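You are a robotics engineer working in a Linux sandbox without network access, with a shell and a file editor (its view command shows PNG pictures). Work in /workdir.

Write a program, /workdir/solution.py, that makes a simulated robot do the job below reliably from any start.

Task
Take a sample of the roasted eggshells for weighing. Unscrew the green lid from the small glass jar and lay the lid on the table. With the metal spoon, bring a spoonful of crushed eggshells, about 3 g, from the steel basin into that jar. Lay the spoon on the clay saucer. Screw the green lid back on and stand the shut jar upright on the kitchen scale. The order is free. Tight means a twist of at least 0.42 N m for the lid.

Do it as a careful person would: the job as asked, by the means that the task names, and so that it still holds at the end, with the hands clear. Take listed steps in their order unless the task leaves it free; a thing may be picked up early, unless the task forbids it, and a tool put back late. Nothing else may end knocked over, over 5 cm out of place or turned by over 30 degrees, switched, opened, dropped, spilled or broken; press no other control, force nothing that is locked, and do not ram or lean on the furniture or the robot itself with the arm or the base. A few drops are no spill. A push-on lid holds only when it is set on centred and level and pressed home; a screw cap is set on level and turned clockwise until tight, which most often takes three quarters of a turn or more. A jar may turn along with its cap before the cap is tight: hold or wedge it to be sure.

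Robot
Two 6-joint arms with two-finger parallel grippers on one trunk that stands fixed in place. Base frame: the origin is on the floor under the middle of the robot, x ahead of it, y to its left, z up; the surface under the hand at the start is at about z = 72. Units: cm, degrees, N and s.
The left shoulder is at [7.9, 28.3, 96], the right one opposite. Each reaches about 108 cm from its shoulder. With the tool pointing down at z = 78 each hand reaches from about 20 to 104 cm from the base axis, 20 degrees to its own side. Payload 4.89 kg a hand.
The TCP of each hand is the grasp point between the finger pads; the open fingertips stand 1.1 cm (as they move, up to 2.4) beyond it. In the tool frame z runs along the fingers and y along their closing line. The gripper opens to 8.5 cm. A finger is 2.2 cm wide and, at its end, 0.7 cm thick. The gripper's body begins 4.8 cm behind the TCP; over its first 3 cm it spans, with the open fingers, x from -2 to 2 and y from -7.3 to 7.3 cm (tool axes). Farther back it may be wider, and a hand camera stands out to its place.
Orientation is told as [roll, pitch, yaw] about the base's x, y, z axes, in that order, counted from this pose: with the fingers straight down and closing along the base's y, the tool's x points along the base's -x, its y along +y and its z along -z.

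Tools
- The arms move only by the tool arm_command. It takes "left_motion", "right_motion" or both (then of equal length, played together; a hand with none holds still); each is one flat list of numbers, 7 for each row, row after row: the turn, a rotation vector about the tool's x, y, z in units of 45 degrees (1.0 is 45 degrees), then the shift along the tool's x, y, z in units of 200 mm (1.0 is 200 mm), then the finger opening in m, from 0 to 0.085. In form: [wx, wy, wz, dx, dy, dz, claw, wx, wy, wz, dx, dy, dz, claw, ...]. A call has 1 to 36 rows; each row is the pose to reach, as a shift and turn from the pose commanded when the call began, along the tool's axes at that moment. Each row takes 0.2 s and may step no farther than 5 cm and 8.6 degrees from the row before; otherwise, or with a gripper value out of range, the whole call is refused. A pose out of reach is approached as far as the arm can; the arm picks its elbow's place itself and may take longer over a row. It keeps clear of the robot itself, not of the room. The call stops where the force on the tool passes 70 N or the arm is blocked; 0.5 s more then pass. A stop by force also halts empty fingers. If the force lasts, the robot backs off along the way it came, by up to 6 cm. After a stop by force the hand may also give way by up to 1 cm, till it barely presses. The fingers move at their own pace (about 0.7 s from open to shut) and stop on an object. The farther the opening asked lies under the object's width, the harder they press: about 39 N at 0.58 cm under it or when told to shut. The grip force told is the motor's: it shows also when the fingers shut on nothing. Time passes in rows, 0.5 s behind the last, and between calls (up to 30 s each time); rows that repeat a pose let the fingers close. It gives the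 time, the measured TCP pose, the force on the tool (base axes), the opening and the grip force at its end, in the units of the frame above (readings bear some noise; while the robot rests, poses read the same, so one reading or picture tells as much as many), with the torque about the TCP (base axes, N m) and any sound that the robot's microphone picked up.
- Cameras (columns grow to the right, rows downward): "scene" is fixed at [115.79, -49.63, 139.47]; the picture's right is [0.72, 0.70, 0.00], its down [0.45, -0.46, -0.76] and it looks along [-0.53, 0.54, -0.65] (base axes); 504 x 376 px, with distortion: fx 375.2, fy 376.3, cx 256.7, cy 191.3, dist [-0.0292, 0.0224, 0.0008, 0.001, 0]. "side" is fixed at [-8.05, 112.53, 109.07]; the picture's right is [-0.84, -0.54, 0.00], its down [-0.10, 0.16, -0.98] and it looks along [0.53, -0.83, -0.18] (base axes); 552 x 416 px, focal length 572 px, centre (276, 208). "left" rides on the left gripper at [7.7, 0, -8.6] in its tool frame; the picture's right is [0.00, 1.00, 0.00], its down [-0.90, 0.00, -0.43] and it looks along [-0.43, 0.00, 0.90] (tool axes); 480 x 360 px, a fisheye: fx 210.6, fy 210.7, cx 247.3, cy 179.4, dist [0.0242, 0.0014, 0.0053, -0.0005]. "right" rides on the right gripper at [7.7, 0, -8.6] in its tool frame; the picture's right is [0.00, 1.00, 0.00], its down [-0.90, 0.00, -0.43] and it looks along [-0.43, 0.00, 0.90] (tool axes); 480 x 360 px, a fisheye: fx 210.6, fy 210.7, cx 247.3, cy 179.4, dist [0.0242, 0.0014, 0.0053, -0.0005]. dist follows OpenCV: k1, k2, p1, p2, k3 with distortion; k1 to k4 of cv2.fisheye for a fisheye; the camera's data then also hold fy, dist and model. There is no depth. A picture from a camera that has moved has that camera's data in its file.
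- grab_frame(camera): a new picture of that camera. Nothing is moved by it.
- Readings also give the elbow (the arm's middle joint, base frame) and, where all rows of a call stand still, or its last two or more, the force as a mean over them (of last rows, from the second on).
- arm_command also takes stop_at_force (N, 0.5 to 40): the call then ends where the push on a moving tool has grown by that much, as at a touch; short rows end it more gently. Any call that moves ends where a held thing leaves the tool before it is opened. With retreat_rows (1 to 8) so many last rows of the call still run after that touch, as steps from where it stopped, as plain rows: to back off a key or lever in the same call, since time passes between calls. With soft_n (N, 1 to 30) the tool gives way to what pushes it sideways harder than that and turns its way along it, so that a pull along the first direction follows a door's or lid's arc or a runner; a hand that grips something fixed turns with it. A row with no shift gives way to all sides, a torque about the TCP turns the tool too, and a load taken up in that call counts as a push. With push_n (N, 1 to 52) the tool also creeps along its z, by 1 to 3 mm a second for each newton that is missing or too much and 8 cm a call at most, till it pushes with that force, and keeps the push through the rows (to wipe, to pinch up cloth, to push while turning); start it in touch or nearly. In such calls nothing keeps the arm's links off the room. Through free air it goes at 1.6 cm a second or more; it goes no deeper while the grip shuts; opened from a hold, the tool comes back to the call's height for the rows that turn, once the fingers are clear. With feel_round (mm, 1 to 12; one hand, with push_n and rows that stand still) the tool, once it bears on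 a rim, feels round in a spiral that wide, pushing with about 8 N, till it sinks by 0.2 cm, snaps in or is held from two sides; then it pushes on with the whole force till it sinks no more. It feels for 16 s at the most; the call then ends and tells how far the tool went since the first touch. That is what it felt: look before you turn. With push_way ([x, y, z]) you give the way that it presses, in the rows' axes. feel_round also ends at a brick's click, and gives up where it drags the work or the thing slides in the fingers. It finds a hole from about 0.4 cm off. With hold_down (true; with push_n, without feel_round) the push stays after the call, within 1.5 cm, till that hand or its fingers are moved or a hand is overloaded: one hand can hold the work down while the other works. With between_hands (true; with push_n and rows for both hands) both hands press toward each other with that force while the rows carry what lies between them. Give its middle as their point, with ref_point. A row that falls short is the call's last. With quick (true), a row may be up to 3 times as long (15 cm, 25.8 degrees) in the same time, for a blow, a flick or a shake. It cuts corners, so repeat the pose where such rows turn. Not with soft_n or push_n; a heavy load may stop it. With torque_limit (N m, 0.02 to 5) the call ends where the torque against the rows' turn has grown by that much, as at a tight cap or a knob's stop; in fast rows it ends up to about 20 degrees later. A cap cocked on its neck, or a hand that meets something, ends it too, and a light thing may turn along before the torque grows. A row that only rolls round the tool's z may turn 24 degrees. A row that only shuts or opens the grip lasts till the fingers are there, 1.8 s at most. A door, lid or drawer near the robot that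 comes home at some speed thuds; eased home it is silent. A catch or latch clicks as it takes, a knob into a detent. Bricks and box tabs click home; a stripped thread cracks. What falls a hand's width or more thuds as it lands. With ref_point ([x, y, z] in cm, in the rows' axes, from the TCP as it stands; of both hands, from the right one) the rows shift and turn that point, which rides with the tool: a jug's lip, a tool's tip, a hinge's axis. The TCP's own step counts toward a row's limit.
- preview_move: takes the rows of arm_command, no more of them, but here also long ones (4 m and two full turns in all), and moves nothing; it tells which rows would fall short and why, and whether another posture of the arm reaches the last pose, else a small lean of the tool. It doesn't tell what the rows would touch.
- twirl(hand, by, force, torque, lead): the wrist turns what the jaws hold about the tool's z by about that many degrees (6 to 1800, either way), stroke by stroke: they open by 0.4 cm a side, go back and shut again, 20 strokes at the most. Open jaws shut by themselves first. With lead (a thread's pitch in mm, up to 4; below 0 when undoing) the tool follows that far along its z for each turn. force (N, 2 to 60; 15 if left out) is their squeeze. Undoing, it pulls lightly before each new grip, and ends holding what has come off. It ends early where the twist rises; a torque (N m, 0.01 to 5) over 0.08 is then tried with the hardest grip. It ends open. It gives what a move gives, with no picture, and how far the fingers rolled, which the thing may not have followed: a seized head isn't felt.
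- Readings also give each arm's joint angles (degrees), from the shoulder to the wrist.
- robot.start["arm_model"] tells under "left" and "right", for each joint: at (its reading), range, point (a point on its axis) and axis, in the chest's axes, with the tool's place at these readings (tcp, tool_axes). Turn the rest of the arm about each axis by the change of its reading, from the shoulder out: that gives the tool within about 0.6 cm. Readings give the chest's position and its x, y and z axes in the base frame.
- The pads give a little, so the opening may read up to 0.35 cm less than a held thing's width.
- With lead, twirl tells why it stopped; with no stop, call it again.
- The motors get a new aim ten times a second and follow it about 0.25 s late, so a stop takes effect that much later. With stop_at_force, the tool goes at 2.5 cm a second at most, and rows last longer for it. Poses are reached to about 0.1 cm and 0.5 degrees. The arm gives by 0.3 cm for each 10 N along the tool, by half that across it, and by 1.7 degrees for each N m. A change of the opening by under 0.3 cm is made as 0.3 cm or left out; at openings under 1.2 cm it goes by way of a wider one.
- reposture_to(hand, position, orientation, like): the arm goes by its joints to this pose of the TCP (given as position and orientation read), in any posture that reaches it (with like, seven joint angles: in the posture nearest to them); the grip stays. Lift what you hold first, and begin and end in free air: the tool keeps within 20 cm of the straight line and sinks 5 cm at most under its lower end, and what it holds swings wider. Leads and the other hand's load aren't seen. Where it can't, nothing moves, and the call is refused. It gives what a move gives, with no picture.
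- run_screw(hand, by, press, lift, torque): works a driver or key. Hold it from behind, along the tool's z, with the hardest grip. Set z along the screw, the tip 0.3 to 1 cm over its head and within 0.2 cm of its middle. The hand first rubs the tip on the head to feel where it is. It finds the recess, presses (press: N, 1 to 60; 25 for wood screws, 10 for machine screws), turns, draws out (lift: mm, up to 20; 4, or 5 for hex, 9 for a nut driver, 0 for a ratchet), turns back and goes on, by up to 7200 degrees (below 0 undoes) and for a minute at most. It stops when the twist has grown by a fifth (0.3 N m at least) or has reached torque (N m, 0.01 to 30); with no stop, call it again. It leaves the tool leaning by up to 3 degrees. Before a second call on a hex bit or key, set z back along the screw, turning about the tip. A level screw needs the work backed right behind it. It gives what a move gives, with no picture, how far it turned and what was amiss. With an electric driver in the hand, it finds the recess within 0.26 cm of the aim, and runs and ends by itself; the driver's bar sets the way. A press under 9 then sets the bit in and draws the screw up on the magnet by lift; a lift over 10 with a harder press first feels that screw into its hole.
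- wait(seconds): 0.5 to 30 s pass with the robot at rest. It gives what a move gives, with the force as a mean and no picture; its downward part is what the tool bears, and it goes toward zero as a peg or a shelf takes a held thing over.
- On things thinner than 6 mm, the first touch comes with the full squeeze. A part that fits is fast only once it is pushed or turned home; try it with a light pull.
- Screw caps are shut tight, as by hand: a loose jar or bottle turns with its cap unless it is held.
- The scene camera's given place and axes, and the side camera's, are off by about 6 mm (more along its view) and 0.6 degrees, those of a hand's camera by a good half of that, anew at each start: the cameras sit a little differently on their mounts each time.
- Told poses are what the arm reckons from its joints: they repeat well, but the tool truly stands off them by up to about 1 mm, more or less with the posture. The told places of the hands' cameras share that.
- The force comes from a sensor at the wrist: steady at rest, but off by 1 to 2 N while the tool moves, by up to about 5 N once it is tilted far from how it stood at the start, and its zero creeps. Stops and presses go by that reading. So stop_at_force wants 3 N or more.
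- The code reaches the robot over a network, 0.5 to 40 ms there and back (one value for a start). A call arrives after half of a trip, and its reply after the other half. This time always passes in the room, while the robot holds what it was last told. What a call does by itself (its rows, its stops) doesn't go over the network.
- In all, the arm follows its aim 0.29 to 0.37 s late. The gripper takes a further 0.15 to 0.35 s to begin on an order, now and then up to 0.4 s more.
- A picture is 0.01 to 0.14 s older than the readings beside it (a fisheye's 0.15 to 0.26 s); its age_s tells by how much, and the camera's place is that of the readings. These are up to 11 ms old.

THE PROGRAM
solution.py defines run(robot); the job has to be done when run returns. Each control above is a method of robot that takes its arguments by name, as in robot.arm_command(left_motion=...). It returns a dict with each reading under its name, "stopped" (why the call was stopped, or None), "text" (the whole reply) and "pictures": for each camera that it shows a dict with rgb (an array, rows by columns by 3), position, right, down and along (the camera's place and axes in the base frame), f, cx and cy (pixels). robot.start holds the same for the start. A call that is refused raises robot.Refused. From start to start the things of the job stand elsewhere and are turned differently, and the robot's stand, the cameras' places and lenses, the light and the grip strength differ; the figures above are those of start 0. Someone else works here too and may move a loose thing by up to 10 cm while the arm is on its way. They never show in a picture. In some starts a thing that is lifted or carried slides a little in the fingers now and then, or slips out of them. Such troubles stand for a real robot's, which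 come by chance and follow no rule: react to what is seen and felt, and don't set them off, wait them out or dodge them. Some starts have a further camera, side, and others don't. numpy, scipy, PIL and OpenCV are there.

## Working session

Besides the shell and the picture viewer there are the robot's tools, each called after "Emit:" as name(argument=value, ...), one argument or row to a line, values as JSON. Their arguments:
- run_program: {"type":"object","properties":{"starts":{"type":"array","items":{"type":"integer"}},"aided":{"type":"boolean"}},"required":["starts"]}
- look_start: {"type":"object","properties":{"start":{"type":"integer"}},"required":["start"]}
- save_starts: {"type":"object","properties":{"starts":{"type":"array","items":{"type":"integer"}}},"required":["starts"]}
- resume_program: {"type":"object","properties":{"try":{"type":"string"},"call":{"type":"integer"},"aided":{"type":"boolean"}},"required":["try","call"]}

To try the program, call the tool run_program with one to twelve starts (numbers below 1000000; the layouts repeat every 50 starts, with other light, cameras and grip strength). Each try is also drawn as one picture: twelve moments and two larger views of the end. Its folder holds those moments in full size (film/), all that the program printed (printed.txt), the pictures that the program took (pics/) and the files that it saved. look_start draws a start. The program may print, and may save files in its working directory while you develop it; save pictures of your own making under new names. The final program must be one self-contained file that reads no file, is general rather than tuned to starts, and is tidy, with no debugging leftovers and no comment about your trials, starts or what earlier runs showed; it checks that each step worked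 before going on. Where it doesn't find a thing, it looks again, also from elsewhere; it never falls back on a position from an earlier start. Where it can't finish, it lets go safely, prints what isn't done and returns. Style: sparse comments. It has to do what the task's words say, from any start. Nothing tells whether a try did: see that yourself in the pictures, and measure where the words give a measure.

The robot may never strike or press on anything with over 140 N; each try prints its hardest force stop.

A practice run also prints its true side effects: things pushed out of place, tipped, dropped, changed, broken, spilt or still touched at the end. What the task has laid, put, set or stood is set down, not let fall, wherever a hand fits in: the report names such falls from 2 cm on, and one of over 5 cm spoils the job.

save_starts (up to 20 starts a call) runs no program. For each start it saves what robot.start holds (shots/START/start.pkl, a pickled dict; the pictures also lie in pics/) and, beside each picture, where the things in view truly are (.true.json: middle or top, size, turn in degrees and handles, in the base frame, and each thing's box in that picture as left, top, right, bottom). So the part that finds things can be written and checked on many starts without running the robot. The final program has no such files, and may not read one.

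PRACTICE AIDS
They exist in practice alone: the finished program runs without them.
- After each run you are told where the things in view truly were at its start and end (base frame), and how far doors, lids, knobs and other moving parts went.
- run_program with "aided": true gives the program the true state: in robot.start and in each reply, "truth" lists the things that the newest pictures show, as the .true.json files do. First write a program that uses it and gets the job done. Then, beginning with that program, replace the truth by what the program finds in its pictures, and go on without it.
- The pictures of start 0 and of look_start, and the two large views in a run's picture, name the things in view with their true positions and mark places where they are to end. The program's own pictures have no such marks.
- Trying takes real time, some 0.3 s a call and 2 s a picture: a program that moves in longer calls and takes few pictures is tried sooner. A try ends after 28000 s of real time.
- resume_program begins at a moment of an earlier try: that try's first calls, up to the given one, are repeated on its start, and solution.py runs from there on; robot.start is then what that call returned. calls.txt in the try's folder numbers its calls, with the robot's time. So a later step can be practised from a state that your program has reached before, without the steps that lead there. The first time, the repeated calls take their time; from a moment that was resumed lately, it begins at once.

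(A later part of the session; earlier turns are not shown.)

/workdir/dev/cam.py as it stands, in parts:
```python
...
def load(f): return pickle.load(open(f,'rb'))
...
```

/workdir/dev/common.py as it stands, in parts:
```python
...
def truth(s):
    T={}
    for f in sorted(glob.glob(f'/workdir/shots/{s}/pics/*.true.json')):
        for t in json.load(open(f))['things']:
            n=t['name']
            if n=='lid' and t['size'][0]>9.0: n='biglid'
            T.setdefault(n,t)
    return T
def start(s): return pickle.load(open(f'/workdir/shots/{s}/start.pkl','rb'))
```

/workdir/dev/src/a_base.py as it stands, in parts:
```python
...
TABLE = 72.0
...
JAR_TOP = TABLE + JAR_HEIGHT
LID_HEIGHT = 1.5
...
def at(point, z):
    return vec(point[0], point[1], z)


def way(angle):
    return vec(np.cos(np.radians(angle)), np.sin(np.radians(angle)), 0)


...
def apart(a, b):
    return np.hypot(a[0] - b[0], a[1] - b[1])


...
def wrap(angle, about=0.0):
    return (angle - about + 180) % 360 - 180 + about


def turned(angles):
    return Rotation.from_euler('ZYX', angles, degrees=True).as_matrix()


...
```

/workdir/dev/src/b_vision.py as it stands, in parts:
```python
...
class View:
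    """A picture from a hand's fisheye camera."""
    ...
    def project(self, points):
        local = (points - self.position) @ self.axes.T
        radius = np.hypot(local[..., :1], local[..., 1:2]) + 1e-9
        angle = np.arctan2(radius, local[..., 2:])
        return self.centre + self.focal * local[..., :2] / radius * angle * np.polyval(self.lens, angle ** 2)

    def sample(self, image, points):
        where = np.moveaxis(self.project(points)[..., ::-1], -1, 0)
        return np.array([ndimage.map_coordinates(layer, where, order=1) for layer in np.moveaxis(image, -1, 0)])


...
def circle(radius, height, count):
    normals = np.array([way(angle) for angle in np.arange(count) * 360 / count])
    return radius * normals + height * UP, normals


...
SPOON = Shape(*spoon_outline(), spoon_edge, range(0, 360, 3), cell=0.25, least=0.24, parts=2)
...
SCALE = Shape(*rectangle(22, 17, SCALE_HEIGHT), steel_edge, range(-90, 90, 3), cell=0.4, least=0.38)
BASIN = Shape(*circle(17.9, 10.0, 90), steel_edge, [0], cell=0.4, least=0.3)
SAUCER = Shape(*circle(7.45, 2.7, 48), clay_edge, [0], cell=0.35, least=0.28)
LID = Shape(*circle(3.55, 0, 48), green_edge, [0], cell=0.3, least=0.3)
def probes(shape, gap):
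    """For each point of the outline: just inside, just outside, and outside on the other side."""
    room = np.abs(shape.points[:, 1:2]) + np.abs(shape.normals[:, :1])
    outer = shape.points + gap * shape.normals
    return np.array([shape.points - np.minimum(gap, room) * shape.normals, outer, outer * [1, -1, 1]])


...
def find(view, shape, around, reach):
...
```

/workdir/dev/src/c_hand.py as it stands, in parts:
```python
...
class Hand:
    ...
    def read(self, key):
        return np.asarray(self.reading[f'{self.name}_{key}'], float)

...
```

```bash
cd /workdir/dev; cat src/c_hand.py src/z_dev.py
```

```text
# ---------------------------------------------------------------- moving

class Setback(Exception):
    """Something went wrong that another try may put right."""


def line(start, end, step=4.0, turn=7.5):
    change = end - start
    count = int(np.ceil(max(np.linalg.norm(change[:3]) / step, np.linalg.norm(change[3:]) / turn, 1)))
    return list(np.linspace(start, end, count + 1)[1:])


def through(poses, **limits):
    return [pose for start, end in zip(poses, poses[1:]) for pose in line(start, end, **limits)]


class Hand:
    def __init__(self, robot, name):
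        self.robot, self.name, self.reading = robot, name, robot.start
        self.aim = np.zeros(6)
        self.aim = self.pose
        self.claw = OPEN
        self.load = None
        self.camera_shift = None

    def read(self, key):
        return np.asarray(self.reading[f'{self.name}_{key}'], float)

    @property
    def pose(self):
        roll, pitch, yaw = self.read('orientation')
        return vec(*self.read('position'), wrap(yaw, self.aim[3]), pitch, roll)

    def miss(self, poses):
        change = poses - self.pose
        return np.linalg.norm(change[..., :3], axis=-1) + 0.15 * np.linalg.norm(wrap(change[..., 3:]), axis=-1)

    def rows(self, path):
        axes, rows = tool_axes(self.aim), []
        for pose in path:
            turn = Rotation.from_matrix(axes.T @ tool_axes(pose)).as_rotvec() / (np.pi / 4)
            rows += [*turn, *(pose[:3] - self.aim[:3]) @ axes / 20, self.claw / 100]
        return {f'{self.name}_motion': [float(value) for value in rows]}

    def play(self, path, **options):
        """Follows the poses; returns why it ended early, or None."""
        for first in range(0, len(path), 36):
            part = path[first:first + 36]
            self.reading = self.robot.arm_command(**self.rows(part), **options)
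            if self.reading['stopped'] or self.miss(part[-1]) > 0.9:
                passed = np.array(through([self.aim, *part], step=0.02, turn=0.15))
                self.aim = passed[self.miss(passed).argmin()]
                if self.miss(self.aim) > 0.4 or 'stop_at_force' not in options:
                    self.aim = self.pose
                return self.reading['stopped'] or 'it fell short'
            self.aim = part[-1]
        return None

    def follow(self, path, **options):
        reason = self.play(path, **options)
        if reason:
            raise Setback(f'the {self.name} arm stopped: {reason}')

    def goal(self, place=None, yaw=None, pitch=None):
        return vec(*(self.aim[:3] if place is None else place), self.aim[3] if yaw is None else yaw,
                   self.aim[4] if pitch is None else pitch, 0)

    def move(self, place=None, yaw=None, pitch=None, step=4.0, turn=7.5, **options):
        self.follow(line(self.aim, self.goal(place, yaw, pitch), step, turn), **options)

    def route(self, goal, height=CRUISE):
        """Up to a height that clears the jar, across, and down; a short hop goes straight."""
        if apart(goal, self.aim) < 2 and np.abs(goal - self.aim)[3:].max() < 15:
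            return [self.aim, goal]
        return [self.aim, *(vec(*at(end, max(end[2], height)), *end[3:]) for end in (self.aim, goal)), goal]

    def travel(self, place, yaw=None, pitch=None, height=CRUISE):
        self.follow(through(self.route(self.goal(place, yaw, pitch), height), step=3.0 if self.load else 4.0))

    def reaches(self, goal):
        path = through(self.route(goal), step=15, turn=40)
        return 'fall short' not in self.robot.preview_move(**self.rows(path))['text']

    def touch(self, expected, force=3.5, step=0.3):
        """Goes down till it meets something; returns how far over the expected height that was."""
        for _ in range(3):
            before = self.aim[2]
            self.play(line(self.aim, self.goal(at(self.aim, expected - 0.7)), step), stop_at_force=force)
            if self.aim[2] < expected + 0.3 or before - self.aim[2] < 0.15:
                break
        return self.aim[2] - expected

    def grip(self, opening):
        self.claw = opening
        self.play([self.aim])
        return float(self.read('width'))

    def grasp(self, thing, widths):
        if not widths[0] < self.grip(0) < widths[1]:
            raise Setback(f'the fingers missed the {thing}')
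        self.load = thing

    def release(self, opening=OPEN):
        self.load = None
        self.grip(opening)

    def rise(self, height=CRUISE):
        if self.aim[2] < height:
            self.play(line(self.aim, self.goal(at(self.aim, height)), 3.0))

    def rest(self):
        self.reading = self.robot.wait(seconds=0.5)
        return self.read('mean force')

    def look(self):
        self.rest()
        if self.miss(self.aim) > 0.2:
            self.aim = self.pose
        shift = 0.0 if self.camera_shift is None else tool_axes(self.pose) @ self.camera_shift
        return View(self.robot.grab_frame(camera=self.name)['pictures'][self.name], shift)




# ======== development logging
import pickle, traceback, sys
np.set_printoptions(precision=2, suppress=True, linewidth=220)
class Spy:
    def __init__(s, robot): s.r = robot; s.start = robot.start; s.Refused = robot.Refused; s.n = 0; s.last = robot.start; s.truth = None
    def __getattr__(s, name):
        def call(**kw):
            r = getattr(s.r, name)(**kw); s.n += 1
            who = [f.name for f in traceback.extract_stack() if f.name in Job.__dict__ and f.name not in ('run','attempt')]
            tag = f'{s.n} ' + '>'.join(who[-2:])
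            if name == 'grab_frame':
                d = dict(r['pictures'][kw['camera']]); h = getattr(JOB, kw['camera'])
                d.update(pose={'left': JOB.left.pose, 'right': JOB.right.pose}, truth=r.get('truth'), shift=h.camera_shift, hand=h.name, jar=JOB.jar, held=(JOB.spoon_offset, JOB.spoon_lean))
                s.truth = r.get('truth')
                if not getattr(s.r, 'mock', False): pickle.dump(d, open(f'p{s.n:03d}_{who[-1] if who else "end"}.pkl', 'wb'))
                print(tag, 'PIC')
            elif name == 'preview_move':
                if 'fall short' in r['text']: print(tag, 'PREVIEW', r['text'][:140])
            else:
                s.last = r
                if name == 'arm_command':
                    h = 'left' if 'left_motion' in kw else 'right'
                    x = [l[:170] for l in r['text'].split('\n') if not l.startswith(('left_', 'right_', 'time', 'chest', 'truth'))]
                    print(tag, 't', r['time'], h[0], r[h+'_position'], r[h+'_orientation'], 'F', r[h+'_contact_force'], 'Tz', r[h+'_wrist_torque'][2], 'w', r[h+'_width'], r[h+'_finger_force'], *(['!!', x] if x else []))
            return r
        return call
def _true(name):
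    for t in SPY.truth or []:
        if t['name'] == name and not (name == 'lid' and t['size'][0] > 9): return t
_find, _gs, _gj, _refine = find, grams_on_spoon, grams_in_jar, refine
def find(view, shape, around, reach):
    s = _find(view, shape, around, reach)
    name = [n for k, n in ((LID, 'lid'), (SPOON, 'spoon'), (SCALE, 'kitchen scale'), (BASIN, 'steel basin'), (SAUCER, 'plant saucer')) if k.points is shape.points][0]
    t = _true(name); x = ''
    if t:
        c = vec(*t['centre']) - (3*way(t['yaw']) if name == 'spoon' else 0)
        x = f"TRUE {c} yaw {t['yaw']} tilt {t['tilt']}" + (f" ERR {(s.place-c)[:2]}" if s else '')
    print('    FIND', name, s and f'{s.place} yaw {s.yaw:.1f} score {s.score:.2f} z {s.fitted[2]:.2f}', x)
    return s
def refine(view, shape, pose, spread):
    r = _refine(view, shape, pose, spread)
    if shape is HELD_SPOON:
        t = _true('spoon'); print('    HELD', r[0], 'change', r[0]-pose, 'score %.2f' % r[1], 'mid', r[0][:3]+turned(r[0][3:])@vec(3,0,.9), t and (t['centre'], t['yaw'], t['tilt']))
    return r
def grams_on_spoon(view, pose):
    g = _gs(view, pose); print('    GRAMS spoon %.2f skim %.2f' % (g, JOB.skim_depth)); return g
def grams_in_jar(view, jar):
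    g = _gj(view, jar); print('    GRAMS jar %.2f' % g); return g
def run(robot):
    global JOB, SPY
    SPY = Spy(robot); JOB = Job(SPY); JOB.run()
    if JOB.pan is not None:
        JOB.left.travel(vec(50, 20, 100), -90, 0); JOB.right.travel(at(JOB.pan - vec(9, 0, 0), 92), 0, 0, height=98); JOB.right.look()
```

```bash
cd /workdir/dev; cat src/d_job.py
```

```text
# ---------------------------------------------------------------- the job

# Where each hand looks from: x, y, z and pitch.
LOOKOUTS = {
    'left': [(66, 28, 102, 5), (52, 32, 98, 20), (54, 8, 98, 20), (48, 48, 98, 20), (66, 8, 102, 15),
             (42, 18, 96, 15), (52, -14, 100, 20)],
    'right': [(64, -28, 100, 12), (52, -24, 100, 20), (74, -34, 102, 15), (54, -42, 100, 20), (56, -4, 100, 15)],
}
RIGHT_ASIDE = vec(48, -68, 102)
STEADY_YAW, STEADY_PITCH = 90.0, -60.0
STROKE_FROM, STROKE_TO = -135.0, -45.0
STROKE_RISE = 0.1


class Job:
    def __init__(self, robot):
        self.robot = robot
        self.left, self.right = Hand(robot, 'left'), Hand(robot, 'right')
        self.shoulder = at(robot.start['arm_model']['left']['point'][0], 0)
        self.basin = self.pan = self.saucer = self.spoon = self.jar = self.lid = None
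        self.steadied = False
        self.spoon_offset, self.spoon_lean, self.spoon_turn = np.zeros(3), 0.0, 180
        self.spoon_laden = False
        self.skim_depth, self.scoops = 1.15, 0

    # ------------------------------------------------------------ finding things

    def search(self, hand, shape, name, height, near):
        """Looks from one place after another, the nearest first, till the thing is plainly seen."""
        best = None
        for post in sorted(LOOKOUTS[hand.name], key=lambda post: apart(post, near)):
            if not hand.reaches(hand.goal(post[:3], 0, post[3])):
                continue
            hand.travel(post[:3], 0, post[3], height=96)
            view = hand.look()
            seen = find(view, shape, at(view.position, height), 22 if shape is SPOON else 32)
            if seen and (best is None or seen.score > best.score):
                best = seen
            if best and best.score > shape.least + 0.07:
                break
        if best is None:
            raise Setback(f'the {name} is not to be seen')
        return best

    def survey(self):
        scale = self.search(self.right, SCALE, 'scale', TABLE, LOOKOUTS['right'][0])
        self.pan = scale.place + 1.8 * way(scale.yaw)  # the display takes up the near end
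        self.saucer = self.search(self.right, SAUCER, 'saucer', TABLE, self.right.aim).place
        self.right.travel(RIGHT_ASIDE, 0, 0)
        self.basin = self.search(self.left, BASIN, 'basin', TABLE, LOOKOUTS['left'][0]).place
        self.spoon = self.search(self.left, SPOON, 'spoon', TABLE, LOOKOUTS['left'][1])
        self.jar = self.search(self.left, LID, 'jar', JAR_TOP, LOOKOUTS['left'][2]).place

    def calibrate(self, hand, lid):
        """The lid must come out at one place however the wrist is turned: that gives the camera's offset."""
        sides, points, yaw = [], [], hand.aim[3]
        for turn in (45, -45, 0):
            hand.move(yaw=yaw + turn, turn=20)
            seen = find(hand.look(), LID, lid, 2.5)
            if seen is None:
                return
            sides.append(np.hstack([np.eye(3, 2), -tool_axes(hand.pose)]))
            points.append(seen.fitted - lid[2] * UP)
        solution, misfit = np.linalg.lstsq(np.vstack(sides), np.concatenate(points), rcond=None)[:2]
        if misfit.sum() < 0.1:
            hand.camera_shift = solution[2:]

    def hover_over_lid(self, hand, place, yaw_for=lambda place: 0.0):
        """Brings the open hand over the lid, wherever that now is; returns the middle of its top."""
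        for _ in range(7):
            hand.travel(place + 4.5 * UP, yaw_for(place), 0)
            seen = find(hand.look(), LID, place, 12)
            if seen is None:
                seen = self.search(hand, LID, 'lid', place[2], place)
            elif hand.camera_shift is None and apart(seen.place, place) < 1.5:
                self.calibrate(hand, seen.place)
            elif apart(seen.place, place) < 0.8:
                return seen.place
            place = seen.place
        raise Setback('the lid could not be located')

    # ------------------------------------------------------------ the jar

    def work_place(self):
        """Beside the basin, with room behind the jar for the right hand."""
        places = [at(self.basin, JAR_TOP) - 25.2 * way(angle) for angle in (31, 22, 12, 2)]
        return max(places, key=lambda place: min(11, gap_between(self.saucer, [place, place - 17 * way(STEADY_YAW)])))

    def clear_work_place(self):
        place = self.work_place()
        self.jar = self.hover_over_lid(self.left, self.jar)
        if gap_between(self.spoon_span(12), [place, place - 25 * way(STEADY_YAW)]) < 13:
            self.shift_spoon()

    def carry_jar(self, hand, goal, by=()):
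        for _ in range(3):
            self.jar = self.hover_over_lid(hand, self.jar)
            if apart(self.jar, goal) < 1.2:
                return
            hand.move(self.jar + 3 * UP)
            hand.move(self.jar + 0.1 * UP, stop_at_force=5)
            hand.grasp('jar', LID_WIDTHS)
            stops = [at(place, JAR_TOP + 3.8) for place in (self.jar, *by, goal)] + [goal + 1.2 * UP]
            hand.follow(through([hand.aim, *map(hand.goal, stops)], step=2.0))
            if hand.touch(goal[2] + 0.1, force=4) > 1:
                raise Setback('something is under the jar')
            hand.release()
            self.jar = goal
        raise Setback('the jar does not stay where it is put')

    def steady_jar(self):
        self.carry_jar(self.left, self.work_place())
        self.left.move(self.jar + 9 * UP, -90)
        right, jar = self.right, self.jar

        def behind(distance, z=TABLE + 5.5):
            return at(jar, z) - distance * way(STEADY_YAW)

        def check_jar(slack):
            seen = find(self.left.look(), LID, jar, 12)
            if seen is None or apart(seen.place, jar) > slack:
                raise Setback('the jar has moved')
            self.jar = seen.place

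        right.travel(behind(12, 94), STEADY_YAW, STEADY_PITCH)
        self.steadied = True
        try:
            right.move(behind(5, TABLE + 10))
            check_jar(0.5)
            right.move(behind(4), stop_at_force=5)
            check_jar(0.5)
            # The jar is almost as wide as the open fingers: a light pinch with their tips centres it first.
            right.move(behind(2.4), step=0.5, stop_at_force=5)
            right.grip(7.9)
            right.grip(OPEN)
            right.move(behind(1.0), step=0.4, stop_at_force=6)
            if not 7.9 < right.grip(0) < 8.45:
                raise Setback('the fingers missed the jar')
            check_jar(0.9)
        except Setback:
            self.let_go_of_jar()
            self.saucer = self.search(right, SAUCER, 'saucer', TABLE, self.saucer).place
            right.travel(RIGHT_ASIDE, 0, 0)
            raise
        self.jar = self.hover_over_lid(self.left, self.jar, lambda place: -90.0)

    def let_go_of_jar(self):
        if self.steadied:
            self.right.release()
            self.right.play(line(self.right.aim, self.right.goal(self.right.aim[:3] - 3.5 * way(STEADY_YAW)), 0.6))
            self.right.rise(94)
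            self.steadied = False

    def weigh_jar(self):
        self.let_go_of_jar()
        self.left.travel(at(self.basin + vec(-30, 15, 0), 98), -90, 0)
        try:
            self.carry_jar(self.right, at(self.pan, JAR_TOP + SCALE_HEIGHT), [vec(self.basin[0] - 21, self.pan[1])])
        except Setback:
            self.jar = at(self.right.aim, JAR_TOP + SCALE_HEIGHT * (apart(self.right.aim, self.pan) < 11))
            raise

    # ------------------------------------------------------------ the lid

    def unscrew(self, lid):
        left, grip = self.left, lid + 0.1 * UP
        left.move(lid + 3 * UP, STROKE_FROM, 0)
        left.move(grip, stop_at_force=5)
        for _ in range(10):
            slack = left.rest()[2]
            left.grasp('screwed lid', LID_WIDTHS)
            grip = grip + STROKE_RISE * UP
            left.move(grip, STROKE_TO)
            for pull in (0.4, 0.8):
                left.move(grip + pull * UP, step=0.2)
                if left.rest()[2] < slack - 2.5:
                    break
            else:
                left.load = 'lid'
                return left.move(at(grip, JAR_TOP + 2.5), step=0.5, stop_at_force=8)
            left.move(grip)
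            left.release()
            left.move(yaw=STROKE_FROM, turn=20)
        raise Setback('the lid does not come off')

    def lid_yaw(self, place):
        return wrap(bearing(self.jar - place))

    def lay_lid(self):
        def room(place):
            return min(10, gap_between(place, self.spoon_span(8)), apart(place, self.saucer) - 6)

        spots = [at(self.jar, TABLE + LID_HEIGHT) + distance * way(angle)
                 for distance in (16, 21) for angle in (195, 175, 215, 155, 135)]
        self.lid = max(spots, key=room)
        self.left.travel(self.lid + 1.8 * UP, self.lid_yaw(self.lid), 0, height=JAR_TOP + 2.5)
        self.left.touch(self.lid[2] + 0.1)
        self.left.release()

    def open_jar(self):
        self.left.travel(self.jar + 4.5 * UP, STROKE_FROM, 0)
        seen = find(self.left.look(), LID, self.jar, 3)
        if seen:
            self.unscrew(seen.place if apart(seen.place, self.jar) > 0.3 else self.jar)
            self.lay_lid()
        else:
            self.lid = self.search(self.left, LID, 'lid', TABLE + LID_HEIGHT, self.jar).place
        self.lid = self.hover_over_lid(self.left, self.lid, self.lid_yaw)

    def set_lid_on(self):
        left = self.left
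        self.lid = self.hover_over_lid(left, self.lid, self.lid_yaw)
        left.move(self.lid + 3 * UP)
        left.move(self.lid + 0.3 * UP, stop_at_force=5)
        left.grasp('lid', LID_WIDTHS)
        left.travel(self.jar + 2.5 * UP, STROKE_TO, 0, height=JAR_TOP + 3.5)
        for shift in (0, 0.25, -0.25, 0.5, -0.5):
            left.move(self.jar + 1.9 * UP + shift * way(STROKE_TO))
            if left.touch(JAR_TOP + 0.7, force=5, step=0.15) < 0.35:
                break
            left.rise(JAR_TOP + 1.9)
        else:
            raise Setback('the lid does not go over the neck')
        if left.read('width') < LID_WIDTHS[0]:
            raise Setback('the lid has left the fingers')
        left.release()

    def screw_tight(self):
        """Returns how far the lid turned before it was tight."""
        left = self.left
        for stroke in range(9):
            grip = self.jar + 0.4 * UP
            left.move(yaw=STROKE_TO, turn=20)
            left.move(grip, pitch=0)
            slack = left.read('wrist_torque')[2]
            left.grasp('screwed lid', LID_WIDTHS)
            if left.play(line(left.aim, left.goal(grip - STROKE_RISE * UP, STROKE_FROM), turn=5), torque_limit=0.35):
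                for _ in range(8):
                    if left.read('wrist_torque')[2] - slack > TIGHT:
                        left.move(yaw=left.aim[3] + 1)
                        left.release()
                        return stroke * (STROKE_TO - STROKE_FROM) + STROKE_TO - left.aim[3]
                    left.move(yaw=left.aim[3] - 3)
            left.release()
        return 0

    def shut_jar(self):
        if self.lid is None:
            self.open_jar()
        try:
            self.set_lid_on()
        finally:
            self.lid = None
        if self.screw_tight() < 150:
            raise Setback('the lid has not taken its thread')
        self.left.move(self.jar + 4.5 * UP)
        seen = find(self.left.look(), LID, self.jar, 3)
        if seen is None or np.linalg.norm(seen.fitted - self.jar) > 0.6:
            raise Setback('the lid does not sit home')

    # ------------------------------------------------------------ the spoon

    def spoon_span(self, behind):
        return [self.spoon.place + distance * way(self.spoon.yaw) for distance in (-behind, SPOON_TIP[0])]

    def left_yaw(self, yaw, place):
        """The same turn, counted within the range of the wrist."""
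        return wrap(yaw, bearing(place - self.shoulder) + 15)

    def spoon_stance(self, lean):
        """A yaw at which the hand can reach the handle; a leaning hand needs its camera over the bowl."""
        for turn in (180, 0) if lean == 0 else (180,):
            yaw = self.left_yaw(self.spoon.yaw + turn, self.spoon.place)
            if self.left.reaches(self.left.goal(self.spoon.place + 2 * UP, yaw, lean)):
                return yaw
        return None

    def take_spoon(self, lean, forward=0.0):
        """Returns False if the handle is out of reach with that lean."""
        left, height = self.left, CRUISE
        for _ in range(8):
            yaw = self.spoon_stance(lean)
            if yaw is None:
                return False
            left.travel(at(self.spoon.place, height), yaw, lean)
            seen = find(left.look(), SPOON, self.spoon.place, 12)
            there = seen and apart(seen.place, self.spoon.place) < 1.5 and abs(wrap(seen.yaw - self.spoon.yaw)) < 8
            self.spoon = seen or self.search(left, SPOON, 'spoon', TABLE, self.spoon.place)
            if there and height < CRUISE:
                break
            height = TABLE + 6.5 if there else CRUISE
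        else:
            raise Setback('the spoon could not be located')
        fingertips_down = TABLE + 2.35 + lean / 120
        left.claw = 0.0
        left.move(at(self.spoon.place + forward * way(self.spoon.yaw), TABLE + 5),
                  yaw + wrap(2 * (self.spoon.yaw - yaw)) / 2, step=0.3)
        # A spoon that lies askew would roll over in the grip: press its handle level first.
        left.touch(fingertips_down + 1.0 + 0.14 * forward)
        left.move(left.aim[:3] + 0.5 * UP, step=0.25)
        left.grip(2.4)
        if left.touch(fingertips_down) > 0.5:
            raise Setback('the fingers do not get down beside the handle')
        left.move(left.aim[:3] + 0.15 * UP)
        left.grasp('spoon', HANDLE_WIDTHS)
        self.spoon_offset = (at(left.pose, TABLE) - forward * way(self.spoon.yaw) - left.pose[:3]) @ tool_axes(left.pose)
        self.spoon_lean, self.spoon_turn = lean, 180 * round((left.aim[3] - self.spoon.yaw) / 180)
        left.move(left.aim[:3] + 4 * UP, step=1.5)
        return True

    def spoon_pose(self, point, heading, dip, local=SPOON_TIP):
        """The hand's pose that brings a point of the held spoon, by default its tip, to a place."""
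        pose = vec(0, 0, 0, self.left_yaw(heading + self.spoon_turn, point), self.spoon_lean - dip, 0)
        pose[:3] = point - turned([heading, dip, 0]) @ local - tool_axes(pose) @ self.spoon_offset
        return pose

    def lay_spoon(self, pose):
        self.left.travel(pose[:3] + 2 * UP, *pose[3:5])
        self.left.touch(pose[2])
        self.left.release(2.4)
        self.left.move(self.left.aim[:3] + 4 * UP, step=1.5)
        self.left.claw = OPEN
        self.left.rise()

    def park_spoon(self):
        heading = 75.0
        others = [place for place in (self.jar, self.lid) if place is not None]

        def room(place):
            span = [place - 7 * way(heading), place + 13 * way(heading)]
            return min(11, *(gap_between(other, span) for other in others))

        place = max((self.basin + vec(-30, y, 0) for y in (8, 13, 18)), key=room)
        self.spoon = Sighting(place, heading, 0, place)
        self.lay_spoon(self.spoon_pose(place, heading, 0, np.zeros(3)))

    def shift_spoon(self):
        if not self.take_spoon(0):
            raise Setback('the spoon is out of reach')
        self.park_spoon()

    def take_spoon_leaning(self, forward=0.0):
        if not self.take_spoon(SPOON_LEAN, forward):
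            self.shift_spoon()
            if not self.take_spoon(SPOON_LEAN, forward):
                raise Setback('the spoon is out of reach')

    def put_spoon_away(self):
        left, middle = self.left, vec(6.2, 0, 0)
        self.right.travel(RIGHT_ASIDE, 0, 0, height=98)
        self.take_spoon_leaning(forward=2.0)

        def resting_pose():
            outward = bearing(self.saucer - self.shoulder)
            for turn in (45, 70, 30, 100, -30, -60):
                pose = self.spoon_pose(at(self.saucer, TABLE + 1.3), outward + turn, 7, middle)
                if left.reaches(pose):
                    return pose
            raise Setback('the saucer is out of reach')

        height = 11
        for _ in range(6):
            pose = resting_pose()
            left.travel(pose[:3] + height * UP, *pose[3:5])
            seen = find(left.look(), SAUCER, self.saucer, 13)
            if seen is None and height > 4:
                self.park_spoon()
                self.saucer = self.search(self.right, SAUCER, 'saucer', TABLE, self.saucer).place
                raise Setback('the saucer has moved')
            there = seen and apart(seen.place, self.saucer) < 1.5
            self.saucer = seen.place if seen else self.saucer
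            if there and height == 4:
                break
            height = 4 if there else 11
        pose = resting_pose()
        self.lay_spoon(pose)
        self.spoon = (find(left.look(), SPOON, self.saucer + 1.7 * UP, 15)
                      or self.search(left, SPOON, 'spoon', TABLE, self.saucer))
        if apart(self.spoon.place + middle[0] * way(self.spoon.yaw), self.saucer) > 3:
            raise Setback('the spoon is not on the saucer')

    # ------------------------------------------------------------ the sample

    def sweep(self, *stations, step=2.5):
        """Leads the spoon's tip through stations, each a place and the spoon's dip."""
        tip = self.left.aim[:3] + tool_axes(self.left.aim) @ self.spoon_offset
        dip = self.spoon_lean - self.left.aim[4]
        tip += turned([SCOOP_HEADING, dip, 0]) @ SPOON_TIP
        path = through([vec(*place, dip) for place, dip in ((tip, dip), *stations)], step=step, turn=7)
        self.left.follow([self.spoon_pose(station[:3], SCOOP_HEADING, station[3]) for station in path])

    def over_heap(self, z=HEAP_TOP + 6.5):
        return at(self.basin, z) - 7 * way(SCOOP_HEADING - 15)

    def inspect_spoon(self):
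        """Finds how the spoon sits in the fingers now; returns the grams on it."""
        self.sweep((self.over_heap(), -12))
        view, hand = self.left.look(), self.left.pose
        expected = vec(*hand[:3] + tool_axes(hand) @ self.spoon_offset, hand[3] + 180, self.spoon_lean - hand[4], 0)
        pose, score = refine(view, HELD_SPOON, expected, vec(0.4, 0.4, 0.05, 1.5, 3, 0))
        self.spoon_offset, self.spoon_lean = (pose[:3] - hand[:3]) @ tool_axes(hand), pose[4] + hand[4]
        if score < 0.25 or abs(self.spoon_lean - SPOON_LEAN) > 15 or self.left.read('width') < HANDLE_WIDTHS[0]:
            raise Setback('the spoon has turned in the fingers')
        return grams_on_spoon(view, pose)

    def scoop(self, depth):
        spot = self.basin - 7 * way(SCOOP_HEADING - (0, 50, 25)[self.scoops % 3])
        self.scoops += 1

        def sunk(ahead, by):
            place = spot + ahead * way(SCOOP_HEADING)
            return at(place, HEAP_TOP - HEAP_SLOPE * apart(place, self.basin) - by)

        self.spoon_laden = True
        self.sweep((sunk(-2.3, -3), 35))
        self.sweep((sunk(-1, depth), 35), (sunk(1, depth), 20), (sunk(1.5, -2), 5),
                   (self.over_heap(), -5), (self.over_heap(), -25), step=1.3)

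    def tip_back(self):
        place = self.over_heap(HEAP_TOP) - 3 * way(SCOOP_HEADING)
        self.sweep((place + 2 * UP, 30), (place, 92), (place, 92))
        self.spoon_laden = False
        self.sweep((self.over_heap(), 30))

    def measure_out(self, have):
        """Scoops till the spoon holds what the sample still lacks."""
        depth_per_gram = 0.13
        grams = self.inspect_spoon()
        for attempt in range(16):
            slack = 0.05 * max(0, attempt - 7)
            if have + grams > MOST_SAMPLE + slack:
                self.tip_back()
                grams = self.inspect_spoon()
            self.scoop(self.skim_depth + depth_per_gram * (SAMPLE - have - grams))
            grams = self.inspect_spoon()
            self.skim_depth += 0.6 * depth_per_gram * np.clip(SAMPLE - have - grams, -3, 3)
            if LEAST_SAMPLE - slack <= have + grams <= MOST_SAMPLE + slack:
                return grams
        raise Setback('no spoonful of the right size was got')

    def pour(self):
        mouth = self.jar - 0.5 * way(SCOOP_HEADING)
        self.sweep((mouth + 6 * UP, -10), (mouth + 3 * UP, 10), (mouth + 0.5 * UP, 40), step=1.8)
        self.sweep((mouth - 0.8 * UP, 60), *[(mouth - 0.8 * UP, 95)] * 3)
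        self.sweep((mouth + 5 * UP, 80), (mouth + 9 * UP, 30))

    def look_into_jar(self):
        self.left.travel(at(self.jar, CRUISE) - 3.3 * way(90), -90, 25)
        return grams_in_jar(self.left.look(), self.jar)

    def fill_jar(self):
        have = self.look_into_jar() if self.scoops else 0.0
        if have > 1.8:
            return
        self.take_spoon_leaning()
        pose = self.spoon_pose(self.over_heap(), SCOOP_HEADING, 0)
        self.left.travel(pose[:3], *pose[3:5], height=CRUISE + 2)
        self.measure_out(have)
        for _ in range(3):
            self.pour()
            if self.inspect_spoon() < 0.6:
                break
        self.spoon_laden = False
        self.park_spoon()
        if self.look_into_jar() < 1.5:
            raise Setback('too little has come into the jar')

    # ------------------------------------------------------------ the whole

    def free_hands(self):
        """Sets down what a hand still carries and lifts it clear; the steadied jar stays held."""
        for hand in [self.left] if self.steadied else [self.left, self.right]:
            hand.rest()
            held = hand.load if hand.read('width') > 0.15 else None
            if held == 'spoon':
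                if self.spoon_laden:
                    self.sweep((self.over_heap(), 0))
                    self.tip_back()
                self.park_spoon()
            elif held == 'lid':
                self.lay_lid()
            elif held == 'jar':
                hand.touch(JAR_TOP + 0.1, force=4)
            if hand.claw < OPEN:
                hand.release(min(OPEN, hand.read('width') + 1.5))
            hand.rise()
            hand.release()

    def attempt(self, name, step, tries=5):
        for _ in range(tries):
            try:
                step()
                return True
            except (Setback, self.robot.Refused) as trouble:
                print(f'Trying to {name}: {trouble}.')
            for _ in range(2):
                try:
                    self.free_hands()
                    break
                except (Setback, self.robot.Refused) as trouble:
                    print(f'Freeing the hands: {trouble}.')
        return False

    def run(self):
        steps = [('find the things', self.survey),
                 ('make room beside the basin', self.clear_work_place),
                 ('steady the jar', self.steady_jar),
                 ('take the lid off', self.open_jar),
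                 ('spoon the sample into the jar', self.fill_jar),
                 ('screw the lid on', self.shut_jar),
                 ('stand the jar on the scale', self.weigh_jar),
                 ('lay the spoon on the saucer', self.put_spoon_away)]
        while steps and self.attempt(*steps[0]):
            steps.pop(0)
        self.let_go_of_jar()
        self.left.rise(CRUISE + 6)
        print('Not done: ' + '; '.join(name for name, _ in steps) + '.' if steps else 'Done.')


def run(robot):
    Job(robot).run()
```

```bash
cd /workdir; ls runs; grep -n -i -E "tight|Tz|torque" runs/008_start3/printed.txt | tail -40; python3 -c "import solution" && echo import ok
```

```text
003_start28
004_start28
005_start3
006_start3
007_start2
007_start51
007_start64
007_start70
007_start75
007_start84
008_start3
009_start11
009_start17
009_start25
009_start31
009_start38
009_start4
010_start31
29:     ['stopped in row 16 (left hand): the torque grew by the amount asked; the commanded pose is now the measured one']
31:tight t 217.2 l [58.56, 17.34, 83.54] [0.0, -0.2, -120.7] F [-0.5, -0.1, 0.5] T [-0.04, -0.13, 0.4] w 7.11 38.8 d [0.11, 0.07, 0.18, 1.5, -0.2, 0.1]
32:tight t 218.0 l [58.57, 17.33, 83.54] [0.0, -0.2, -123.5] F [-0.2, 0.1, 0.5] T [-0.08, -0.07, 0.55] w 7.11 39.6 d [0.12, 0.06, 0.18, 1.7, -0.2, 0.1]
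33:tight t 218.8 l [58.58, 17.33, 83.53] [0.0, -0.2, -126.5] F [-0.2, -0.3, 0.0] T [-0.05, -0.05, 0.65] w 7.11 39.7 d [0.13, 0.06, 0.17, 1.7, -0.2, 0.1]
34:tight t 219.7 l [58.59, 17.33, 83.53] [0.0, -0.2, -129.1] F [0.1, -0.2, 0.0] T [-0.05, -0.06, 0.73] w 7.11 39.0 d [0.14, 0.06, 0.17, 2.1, -0.2, 0.1]
import ok
```

```bash
cd /workdir/dev; cat vt.py; echo ------; cat common.py; echo -----; cat vs.py; echo ----; cat vneg.py; ls ../runs/009_start4 ../runs/008_start3
```

```text
import sys,glob,pickle,time
exec(open('src/a_base.py').read()+open('src/b_vision.py').read())
from common import truth,start
np.set_printoptions(precision=2,suppress=True,linewidth=200)
def tr(T,name):
    for t in T or []:
        if t['name']==name and not (name=='lid' and t['size'][0]>9): return t
def items(pat='*',shots=True):
    if shots:
      for s in range(40):
        st=start(s); T=list(truth(s).values())
        for h in ('left','right'): yield f's{s}{h[0]}',st['pictures'][h],T
    for f in sorted(glob.glob(f'../runs/{pat}.pkl')):
        p=pickle.load(open(f,'rb'))
        if p.get('model')=='fisheye': yield f[8:-4],p,p['truth']
SH={'spoon':(SPOON,'spoon'),'scale':(SCALE,'kitchen scale'),'basin':(BASIN,'steel basin'),'saucer':(SAUCER,'plant saucer'),'lid':(JAR_LID,'sample jar'),'loose':(LOOSE_LID,'lid')}
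if __name__=='__main__':
    shape,name=SH[sys.argv[1]]; shape=shape._replace(least=-1); reach=float(sys.argv[2]); R=[]
    for n,p,T in items(sys.argv[3],len(sys.argv)<5):
        t=tr(T,name)
        if not t: continue
        v=View(p); c=at(t['centre'],TABLE); yaw=t['yaw']+(90 if name=='kitchen scale' else 0)
        vis=v.sample(c+shape.points@turned(yaw).T)[2].mean()
        ang=np.degrees(np.arctan2(apart(c,v.position),v.position[2]-TABLE-shape.points[0,2]))
        if vis<0.6 or ang>48: continue
        t0=time.time(); s=find(v,shape,c+np.random.uniform(-.5,.5,3)*reach,reach)
        e=apart(s.place,c); R.append((s.score,e))
        if e>1.2 or s.score<0.36 or len(sys.argv)>=5: print(n,'vis %.2f ang %.0f'%(vis,ang),'err',(s.place-c)[:2],'%.1f'%(wrap(s.yaw-yaw) if len(shape.turns)>1 else 0),'score %.2f'%s.score,'%.1fs'%(time.time()-t0))
    R=np.array(R); ok=R[:,1]<1.5
    print(len(R),'ok',ok.sum(),'score pct',np.percentile(R[ok,0],[0,10,50,100]),'err',np.percentile(R[ok,1],[50,90]))
------
import json,pickle,glob,numpy as np
def truth(s):
    T={}
    for f in sorted(glob.glob(f'/workdir/shots/{s}/pics/*.true.json')):
        for t in json.load(open(f))['things']:
            n=t['name']
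            if n=='lid' and t['size'][0]>9.0: n='biglid'
            T.setdefault(n,t)
    return T
def start(s): return pickle.load(open(f'/workdir/shots/{s}/start.pkl','rb'))
-----
from vt import *
shape,name=SH[sys.argv[1]]; shape=shape._replace(least=-1); want=sys.argv[3:]; ims=[]
def get(w):
    if '/' in w: p=pickle.load(open(f'../runs/{w}.pkl','rb')); return p,p['truth']
    s=int(w[1:-1]); return start(s)['pictures']['left' if w[-1]=='l' else 'right'],list(truth(s).values())
import os; Z=float(os.environ.get("Z",3))
for w in want:
    p,T=get(w); t=tr(T,name); v=View(p); c=at(t['centre'],TABLE)
    s=find(v,shape,c,float(sys.argv[2])); im=cv2.resize(p['rgb'][:,:,::-1],None,fx=Z,fy=Z,interpolation=cv2.INTER_CUBIC)
    uv=v.project(s.place+shape.points@turned(s.yaw).T)*Z+(Z-1)/2
    for u in uv: cv2.circle(im,np.int32(u).tolist(),1,(255,0,255),-1)
    m=np.int32(uv.mean(0)); im=cv2.copyMakeBorder(im,200,200,200,200,0)[m[1]:m[1]+400,m[0]:m[0]+400].copy()
    cv2.putText(im,w+' %.2f'%s.score,(5,15),0,0.5,(0,255,255),1); ims.append(im)
while len(ims)%4: ims.append(ims[0]*0)
cv2.imwrite('m.png',np.vstack([np.hstack(ims[i:i+4]) for i in range(0,len(ims),4)]))
----
from vt import *
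# best false score: paint the true thing as unseen
shape,name=SH[sys.argv[1]]; R=[]
for n,p,T in items(sys.argv[2],len(sys.argv)<4):
    t=tr(T,name)
    if not t: continue
    v=View(p); c=at(t['centre'],TABLE); yaw=t['yaw']+(90 if name=='kitchen scale' else 0)
    m=v.cues[...,2].copy(); P=c+probes(shape,1.5)[1]@turned(yaw).T
    cv2.fillConvexPoly(m,cv2.convexHull(np.int32(v.project(P))),0); v.cues[...,2]=m
    s=scan(v,shape,v.position,32); R.append((round(float(s.score),2),n,s.place[:2].round()))
R.sort(key=lambda r:r[0]); print(len(R),R[len(R)//2],*R[-6:],sep='\n')
../runs/008_start3:
a0.pkl
a1.pkl
b0.pkl
b1.pkl
c0.pkl
c1.pkl
calls.txt
d0.pkl
d1.pkl
e0.pkl
e1.pkl
film
film.png
full.pkl
inside.pkl
over.pkl
pics
printed.txt
solution.py
tight.pkl
tight_r.pkl

../runs/009_start4:
a0.pkl
a1.pkl
a2.pkl
a3.pkl
a4.pkl
a5.pkl
b0.pkl
b1.pkl
b2.pkl
b3.pkl
b4.pkl
b5.pkl
c0.pkl
c1.pkl
c2.pkl
c3.pkl
c4.pkl
c5.pkl
calls.txt
d0.pkl
d1.pkl
d2.pkl
d3.pkl
d4.pkl
d5.pkl
e0.pkl
e1.pkl
e2.pkl
e3.pkl
e4.pkl
e5.pkl
empty.pkl
f0.pkl
f1.pkl
f2.pkl
f3.pkl
f4.pkl
f5.pkl
film
film.png
l1.pkl
l2.pkl
pics
printed.txt
r1.pkl
r2.pkl
solution.py
sp78.pkl
sp79.pkl
sp88.pkl
sp_grip.pkl
sp_held.pkl
table0.pkl
table1.pkl
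table2.pkl
```

```bash
cd /workdir/dev; cat > vt.py <<'EOF'
import sys,glob,pickle,time
exec(open('src/a_base.py').read()+open('src/b_vision.py').read())
from common import truth,start
np.set_printoptions(precision=2,suppress=True,linewidth=200)
def tr(T,name):
    for t in T or []:
        if t['name']==name and not (name=='lid' and t['size'][0]>9): return t
def items(pat='*',shots=True):
    if shots:
      for s in range(40):
        st=start(s); T=list(truth(s).values())
        for h in ('left','right'): yield f's{s}{h[0]}',st['pictures'][h],T
    for f in sorted(glob.glob(f'../runs/{pat}.pkl')):
        p=pickle.load(open(f,'rb'))
        if p.get('model')=='fisheye': yield f[8:-4],p,p['truth']
SH={'spoon':(SPOON,'spoon'),'scale':(SCALE,'kitchen scale'),'basin':(BASIN,'steel basin'),'saucer':(SAUCER,'plant saucer'),'lid':(LID,'lid')}
def true_pose(t):
    name=t['name']; c=at(t['centre'],TABLE); yaw=t['yaw']+(90 if name=='kitchen scale' else 0)
    if name=='spoon': c-=3*way(yaw)
    if name=='lid': c[2]=JAR_TOP if t['centre'][2]>78 else TABLE+LID_HEIGHT
    return c,yaw
if __name__=='__main__':
    shape,name=SH[sys.argv[1]]; least=shape.least; shape=shape._replace(least=0.01); reach=float(sys.argv[2]); R=[]
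    for n,p,T in items(sys.argv[3],len(sys.argv)<5):
        t=tr(T,name)
        if not t: continue
        v=View(p); c,yaw=true_pose(t)
        vis=v.sample(v.cues,c+shape.points@turned([yaw,0,0]).T)[2].mean()
        ang=np.degrees(np.arctan2(apart(c,v.position),v.position[2]-c[2]-shape.points[0,2]))
        if vis<0.6 or ang>48: continue
        t0=time.time(); s=find(v,shape,c+np.random.uniform(-.5,.5,3)*[reach,reach,0],reach)
        if s is None: print(n,'NONE'); continue
        e=apart(s.place,c); R.append((s.score,e))
        if e>1.2 or s.score<least+0.07 or len(sys.argv)>=5: print(n,'vis %.2f ang %.0f'%(vis,ang),'err',(s.place-c)[:2],'%.1f'%(wrap(s.yaw-yaw) if len(shape.turns)>1 else 0),'score %.2f'%s.score,'dz %.2f'%(s.fitted[2]-c[2]),'%.1fs'%(time.time()-t0))
    R=np.array(R); ok=R[:,1]<1.5
    print(len(R),'ok',ok.sum(),'score pct',np.percentile(R[ok,0],[0,10,50,100]),'err',np.percentile(R[ok,1],[50,90]))
EOF
(python3 vt.py lid 12 '*/*' x; python3 vt.py lid 12 'none') 2>&1 | tail -80
```

```text
003_start28/jar_held vis 1.00 ang 34 err [1.16 0.71] 0.0 score 0.23 dz 0.08 0.1s
003_start28/jar_top vis 1.00 ang 26 err [-0.42 -0.11] 0.0 score 0.56 dz -0.02 0.1s
003_start28/jar_top2 vis 0.88 ang 43 err [-0.44 -0.18] 0.0 score 0.48 dz 0.11 0.1s
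004_start28/top_a vis 1.00 ang 23 err [0.12 0.34] 0.0 score 0.49 dz 0.12 0.1s
005_start3/jar_open vis 1.00 ang 38 err [0.32 0.28] 0.0 score 0.52 dz 0.46 0.1s
005_start3/lid_held vis 1.00 ang 31 err [-0.34  0.93] 0.0 score 0.24 dz -0.97 0.1s
005_start3/lid_table vis 1.00 ang 21 err [-0.03  0.51] 0.0 score 0.59 dz 0.24 0.1s
005_start3/sp0 vis 1.00 ang 46 err [0.04 0.19] 0.0 score 0.49 dz 0.50 0.1s
006_start3/end vis 1.00 ang 26 err [-0.01 -0.31] 0.0 score 0.13 dz -0.13 0.1s
006_start3/p0 vis 1.00 ang 28 err [-1.37  4.85] 0.0 score 0.15 dz 0.00 0.1s
006_start3/p1 vis 1.00 ang 37 err [ 0.3  -0.15] 0.0 score 0.38 dz 0.36 0.1s
006_start3/p2 vis 1.00 ang 45 err [ 0.39 -0.11] 0.0 score 0.39 dz 0.14 0.1s
007_start2/hover vis 1.00 ang 31 err [0.17 0.2 ] 0.0 score 0.54 dz -0.81 0.1s
007_start2/l1 vis 1.00 ang 41 err [-0.23  0.35] 0.0 score 0.43 dz 0.61 0.1s
007_start2/l2 vis 0.78 ang 45 err [-1.12  0.68] 0.0 score 0.48 dz 0.07 0.1s
007_start2/r2 vis 0.87 ang 47 err [-0.12 -0.54] 0.0 score 0.44 dz 0.37 0.1s
007_start51/r1 vis 1.00 ang 38 err [-0.49  0.32] 0.0 score 0.44 dz 0.72 0.1s
007_start64/l1 vis 1.00 ang 48 err [0.38 0.78] 0.0 score 0.43 dz 0.33 0.1s
007_start64/r1 vis 1.00 ang 43 err [-0.62 -0.01] 0.0 score 0.45 dz 0.42 0.1s
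007_start64/r2 vis 0.82 ang 39 err [-1.   -0.14] 0.0 score 0.47 dz 0.51 0.1s
007_start70/l2 vis 1.00 ang 16 err [-0.63  0.12] 0.0 score 0.33 dz -0.22 0.1s
007_start75/r2 vis 1.00 ang 35 err [ 0.45 -1.2 ] 0.0 score 0.47 dz 0.20 0.1s
007_start84/r2 vis 1.00 ang 37 err [-0.48 -0.42] 0.0 score 0.42 dz 0.54 0.1s
008_start3/b0 vis 1.00 ang 24 err [16.94  6.15] 0.0 score 0.09 dz -0.11 0.1s
008_start3/b1 vis 1.00 ang 25 err [0.13 5.78] 0.0 score 0.08 dz -0.10 0.1s
008_start3/e0 NONE
008_start3/e1 NONE
008_start3/over vis 1.00 ang 32 err [-0.53  0.7 ] 0.0 score 0.24 dz -0.66 0.1s
008_start3/tight vis 1.00 ang 40 err [ 0.27 -0.47] 0.0 score 0.43 dz 0.46 0.1s
009_start11/r1 vis 1.00 ang 35 err [ 0.59 -0.66] 0.0 score 0.38 dz 0.07 0.1s
009_start11/r2 vis 0.96 ang 42 err [-0.5  -0.99] 0.0 score 0.39 dz 0.41 0.1s
009_start17/l1 vis 1.00 ang 48 err [-0.15  0.07] 0.0 score 0.43 dz 0.60 0.1s
009_start17/r1 vis 1.00 ang 41 err [ 0.37 -0.39] 0.0 score 0.46 dz 0.35 0.1s
009_start25/r2 vis 1.00 ang 44 err [-0.33 -1.49] 0.0 score 0.46 dz 0.38 0.1s
009_start31/r1 vis 1.00 ang 39 err [-0.12 -0.8 ] 0.0 score 0.46 dz 0.06 0.1s
009_start31/r2 vis 0.85 ang 45 err [-1.22 -1.19] 0.0 score 0.50 dz 0.06 0.1s
009_start38/l2 vis 1.00 ang 35 err [-0.24 -0.37] 0.0 score 0.47 dz 0.70 0.1s
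009_start38/sp_held vis 0.67 ang 42 err [ 0.25 -0.4 ] 0.0 score 0.47 dz 0.40 0.1s
009_start4/l1 vis 0.62 ang 43 err [0.5  0.59] 0.0 score 0.37 dz 0.44 0.1s
009_start4/l2 vis 1.00 ang 40 err [-0.4   0.53] 0.0 score 0.46 dz 0.39 0.1s
38 ok 33 score pct [0.13 0.26 0.44 0.59] err [0.55 1.09]
s0r vis 1.00 ang 47 err [-0.26 -1.22] 0.0 score 0.43 dz 0.13 0.1s
s7l vis 1.00 ang 27 err [ 0.1  -0.09] 0.0 score 0.31 dz 0.36 0.1s
s12l vis 1.00 ang 47 err [0.33 0.23] 0.0 score 0.28 dz 0.55 0.1s
s13l vis 0.62 ang 38 err [-0.07  0.27] 0.0 score 0.33 dz 0.31 0.1s
s15l vis 1.00 ang 24 err [-0.55  0.35] 0.0 score 0.29 dz 0.34 0.1s
s16l vis 1.00 ang 35 err [-0.18  0.5 ] 0.0 score 0.37 dz 0.22 0.1s
s18l vis 1.00 ang 9 err [0.   0.17] 0.0 score 0.18 dz 0.69 0.1s
s21r vis 0.74 ang 39 err [-1.04 -0.6 ] 0.0 score 0.43 dz 0.10 0.1s
s23r vis 1.00 ang 36 err [-0.65 -0.4 ] 0.0 score 0.37 dz 0.10 0.1s
s25r vis 0.62 ang 39 err [ 0.42 -1.05] 0.0 score 0.36 dz -0.33 0.1s
s27r vis 1.00 ang 39 err [ 0.84 -0.86] 0.0 score 0.46 dz 0.12 0.1s
46 ok 46 score pct [0.18 0.34 0.44 0.51] err [0.58 1.14]
```

```bash
cd /workdir/dev; (python3 vt.py scale 12 '*/r?' ; python3 vt.py basin 12 '*/l?';  python3 vt.py saucer 12 '*/r?') 2>&1 | tail -60
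```

```text
53 ok 53 score pct [0.45 0.51 0.59 0.7 ] err [0.44 0.68]
009_start11/l1 vis 0.82 ang 27 err [ 0.13 -0.36] 0.0 score 0.35 dz 0.60 0.2s
36 ok 36 score pct [0.35 0.43 0.48 0.56] err [0.38 0.63]
s25r vis 1.00 ang 27 err [-0.28 -1.29] 0.0 score 0.50 dz -1.20 0.1s
007_start2/r1 vis 1.00 ang 30 err [ 1.18 -0.45] 0.0 score 0.60 dz -0.55 0.1s
007_start75/r1 vis 1.00 ang 30 err [ 0.85 -1.29] 0.0 score 0.56 dz -0.75 0.1s
007_start75/r2 vis 0.77 ang 27 err [-0.33 -1.31] 0.0 score 0.56 dz -1.18 0.1s
009_start25/r1 vis 1.00 ang 30 err [ 0.33 -1.24] 0.0 score 0.54 dz -0.62 0.1s
009_start25/r2 vis 0.67 ang 36 err [-1.04 -1.67] 0.0 score 0.46 dz -0.57 0.1s
50 ok 48 score pct [0.4  0.49 0.57 0.7 ] err [0.63 1.12]
```

```bash
cd /workdir/dev; cat > vs.py <<'EOF'
from vt import *
shape,name=SH[sys.argv[1]]; shape=shape._replace(least=0.01); want=sys.argv[3:]; ims=[]
def get(w):
    if '/' in w: p=pickle.load(open(f'../runs/{w}.pkl','rb')); return p,p['truth']
    s=int(w[1:-1]); return start(s)['pictures']['left' if w[-1]=='l' else 'right'],list(truth(s).values())
import os; Z=float(os.environ.get("Z",3))
for w in want:
    p,T=get(w); t=tr(T,name); v=View(p); c,_=true_pose(t)
    s=find(v,shape,c,float(sys.argv[2])); im=cv2.resize(p['rgb'][:,:,::-1],None,fx=Z,fy=Z,interpolation=cv2.INTER_CUBIC)
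    uv=v.project(s.fitted+shape.points@turned([s.yaw,0,0]).T)*Z+(Z-1)/2
    for u in uv: cv2.circle(im,np.int32(u).tolist(),1,(255,0,255),-1)
    m=np.int32(uv.mean(0)); im=cv2.copyMakeBorder(im,200,200,200,200,0)[m[1]:m[1]+400,m[0]:m[0]+400].copy()
    cv2.putText(im,w+' %.2f'%s.score,(5,15),0,0.5,(0,255,255),1); ims.append(im)
    P=probes(shape,0.45); cu=[v.sample(v.cues,s.fitted+q@turned([s.yaw,0,0]).T) for q in P[:2]]
    print(w,'inner',np.percentile(cu[0][1],[10,50,90]),'outer',np.percentile(cu[1][1],[10,50,90]))
while len(ims)%4: ims.append(ims[0]*0)
cv2.imwrite('m.png',np.vstack([np.hstack(ims[i:i+4]) for i in range(0,len(ims),4)]))
EOF
Z=2.5 python3 vs.py lid 3 s18l s7l s15l s12l 007_start70/l2 003_start28/jar_held 007_start2/hover 008_start3/tight 003_start28/jar_top 005_start3/lid_table 008_start3/over 005_start3/jar_open
```

```text
s18l inner [-0.24 -0.17 -0.13] outer [0.01 0.08 0.12]
s7l inner [-0.41 -0.31 -0.09] outer [-0.13  0.18  0.28]
s15l inner [-0.35 -0.26 -0.09] outer [-0.13  0.24  0.29]
s12l inner [-0.46 -0.35 -0.13] outer [-0.26  0.11  0.39]
007_start70/l2 inner [-0.43 -0.32 -0.11] outer [-0.1   0.28  0.31]
003_start28/jar_held inner [-0.77 -0.67 -0.52] outer [-0.69 -0.43  0.16]
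007_start2/hover inner [-0.76 -0.69 -0.51] outer [-0.19  0.29  0.4 ]
008_start3/tight inner [-0.66 -0.54 -0.3 ] outer [-0.09  0.06  0.33]
003_start28/jar_top inner [-0.75 -0.72 -0.65] outer [-0.14  0.27  0.36]
005_start3/lid_table inner [-0.68 -0.64 -0.57] outer [0.32 0.43 0.52]
008_start3/over inner [-0.62 -0.51 -0.1 ] outer [-0.58 -0.13  0.44]
005_start3/jar_open inner [-0.62 -0.52 -0.41] outer [0.18 0.28 0.38]
```

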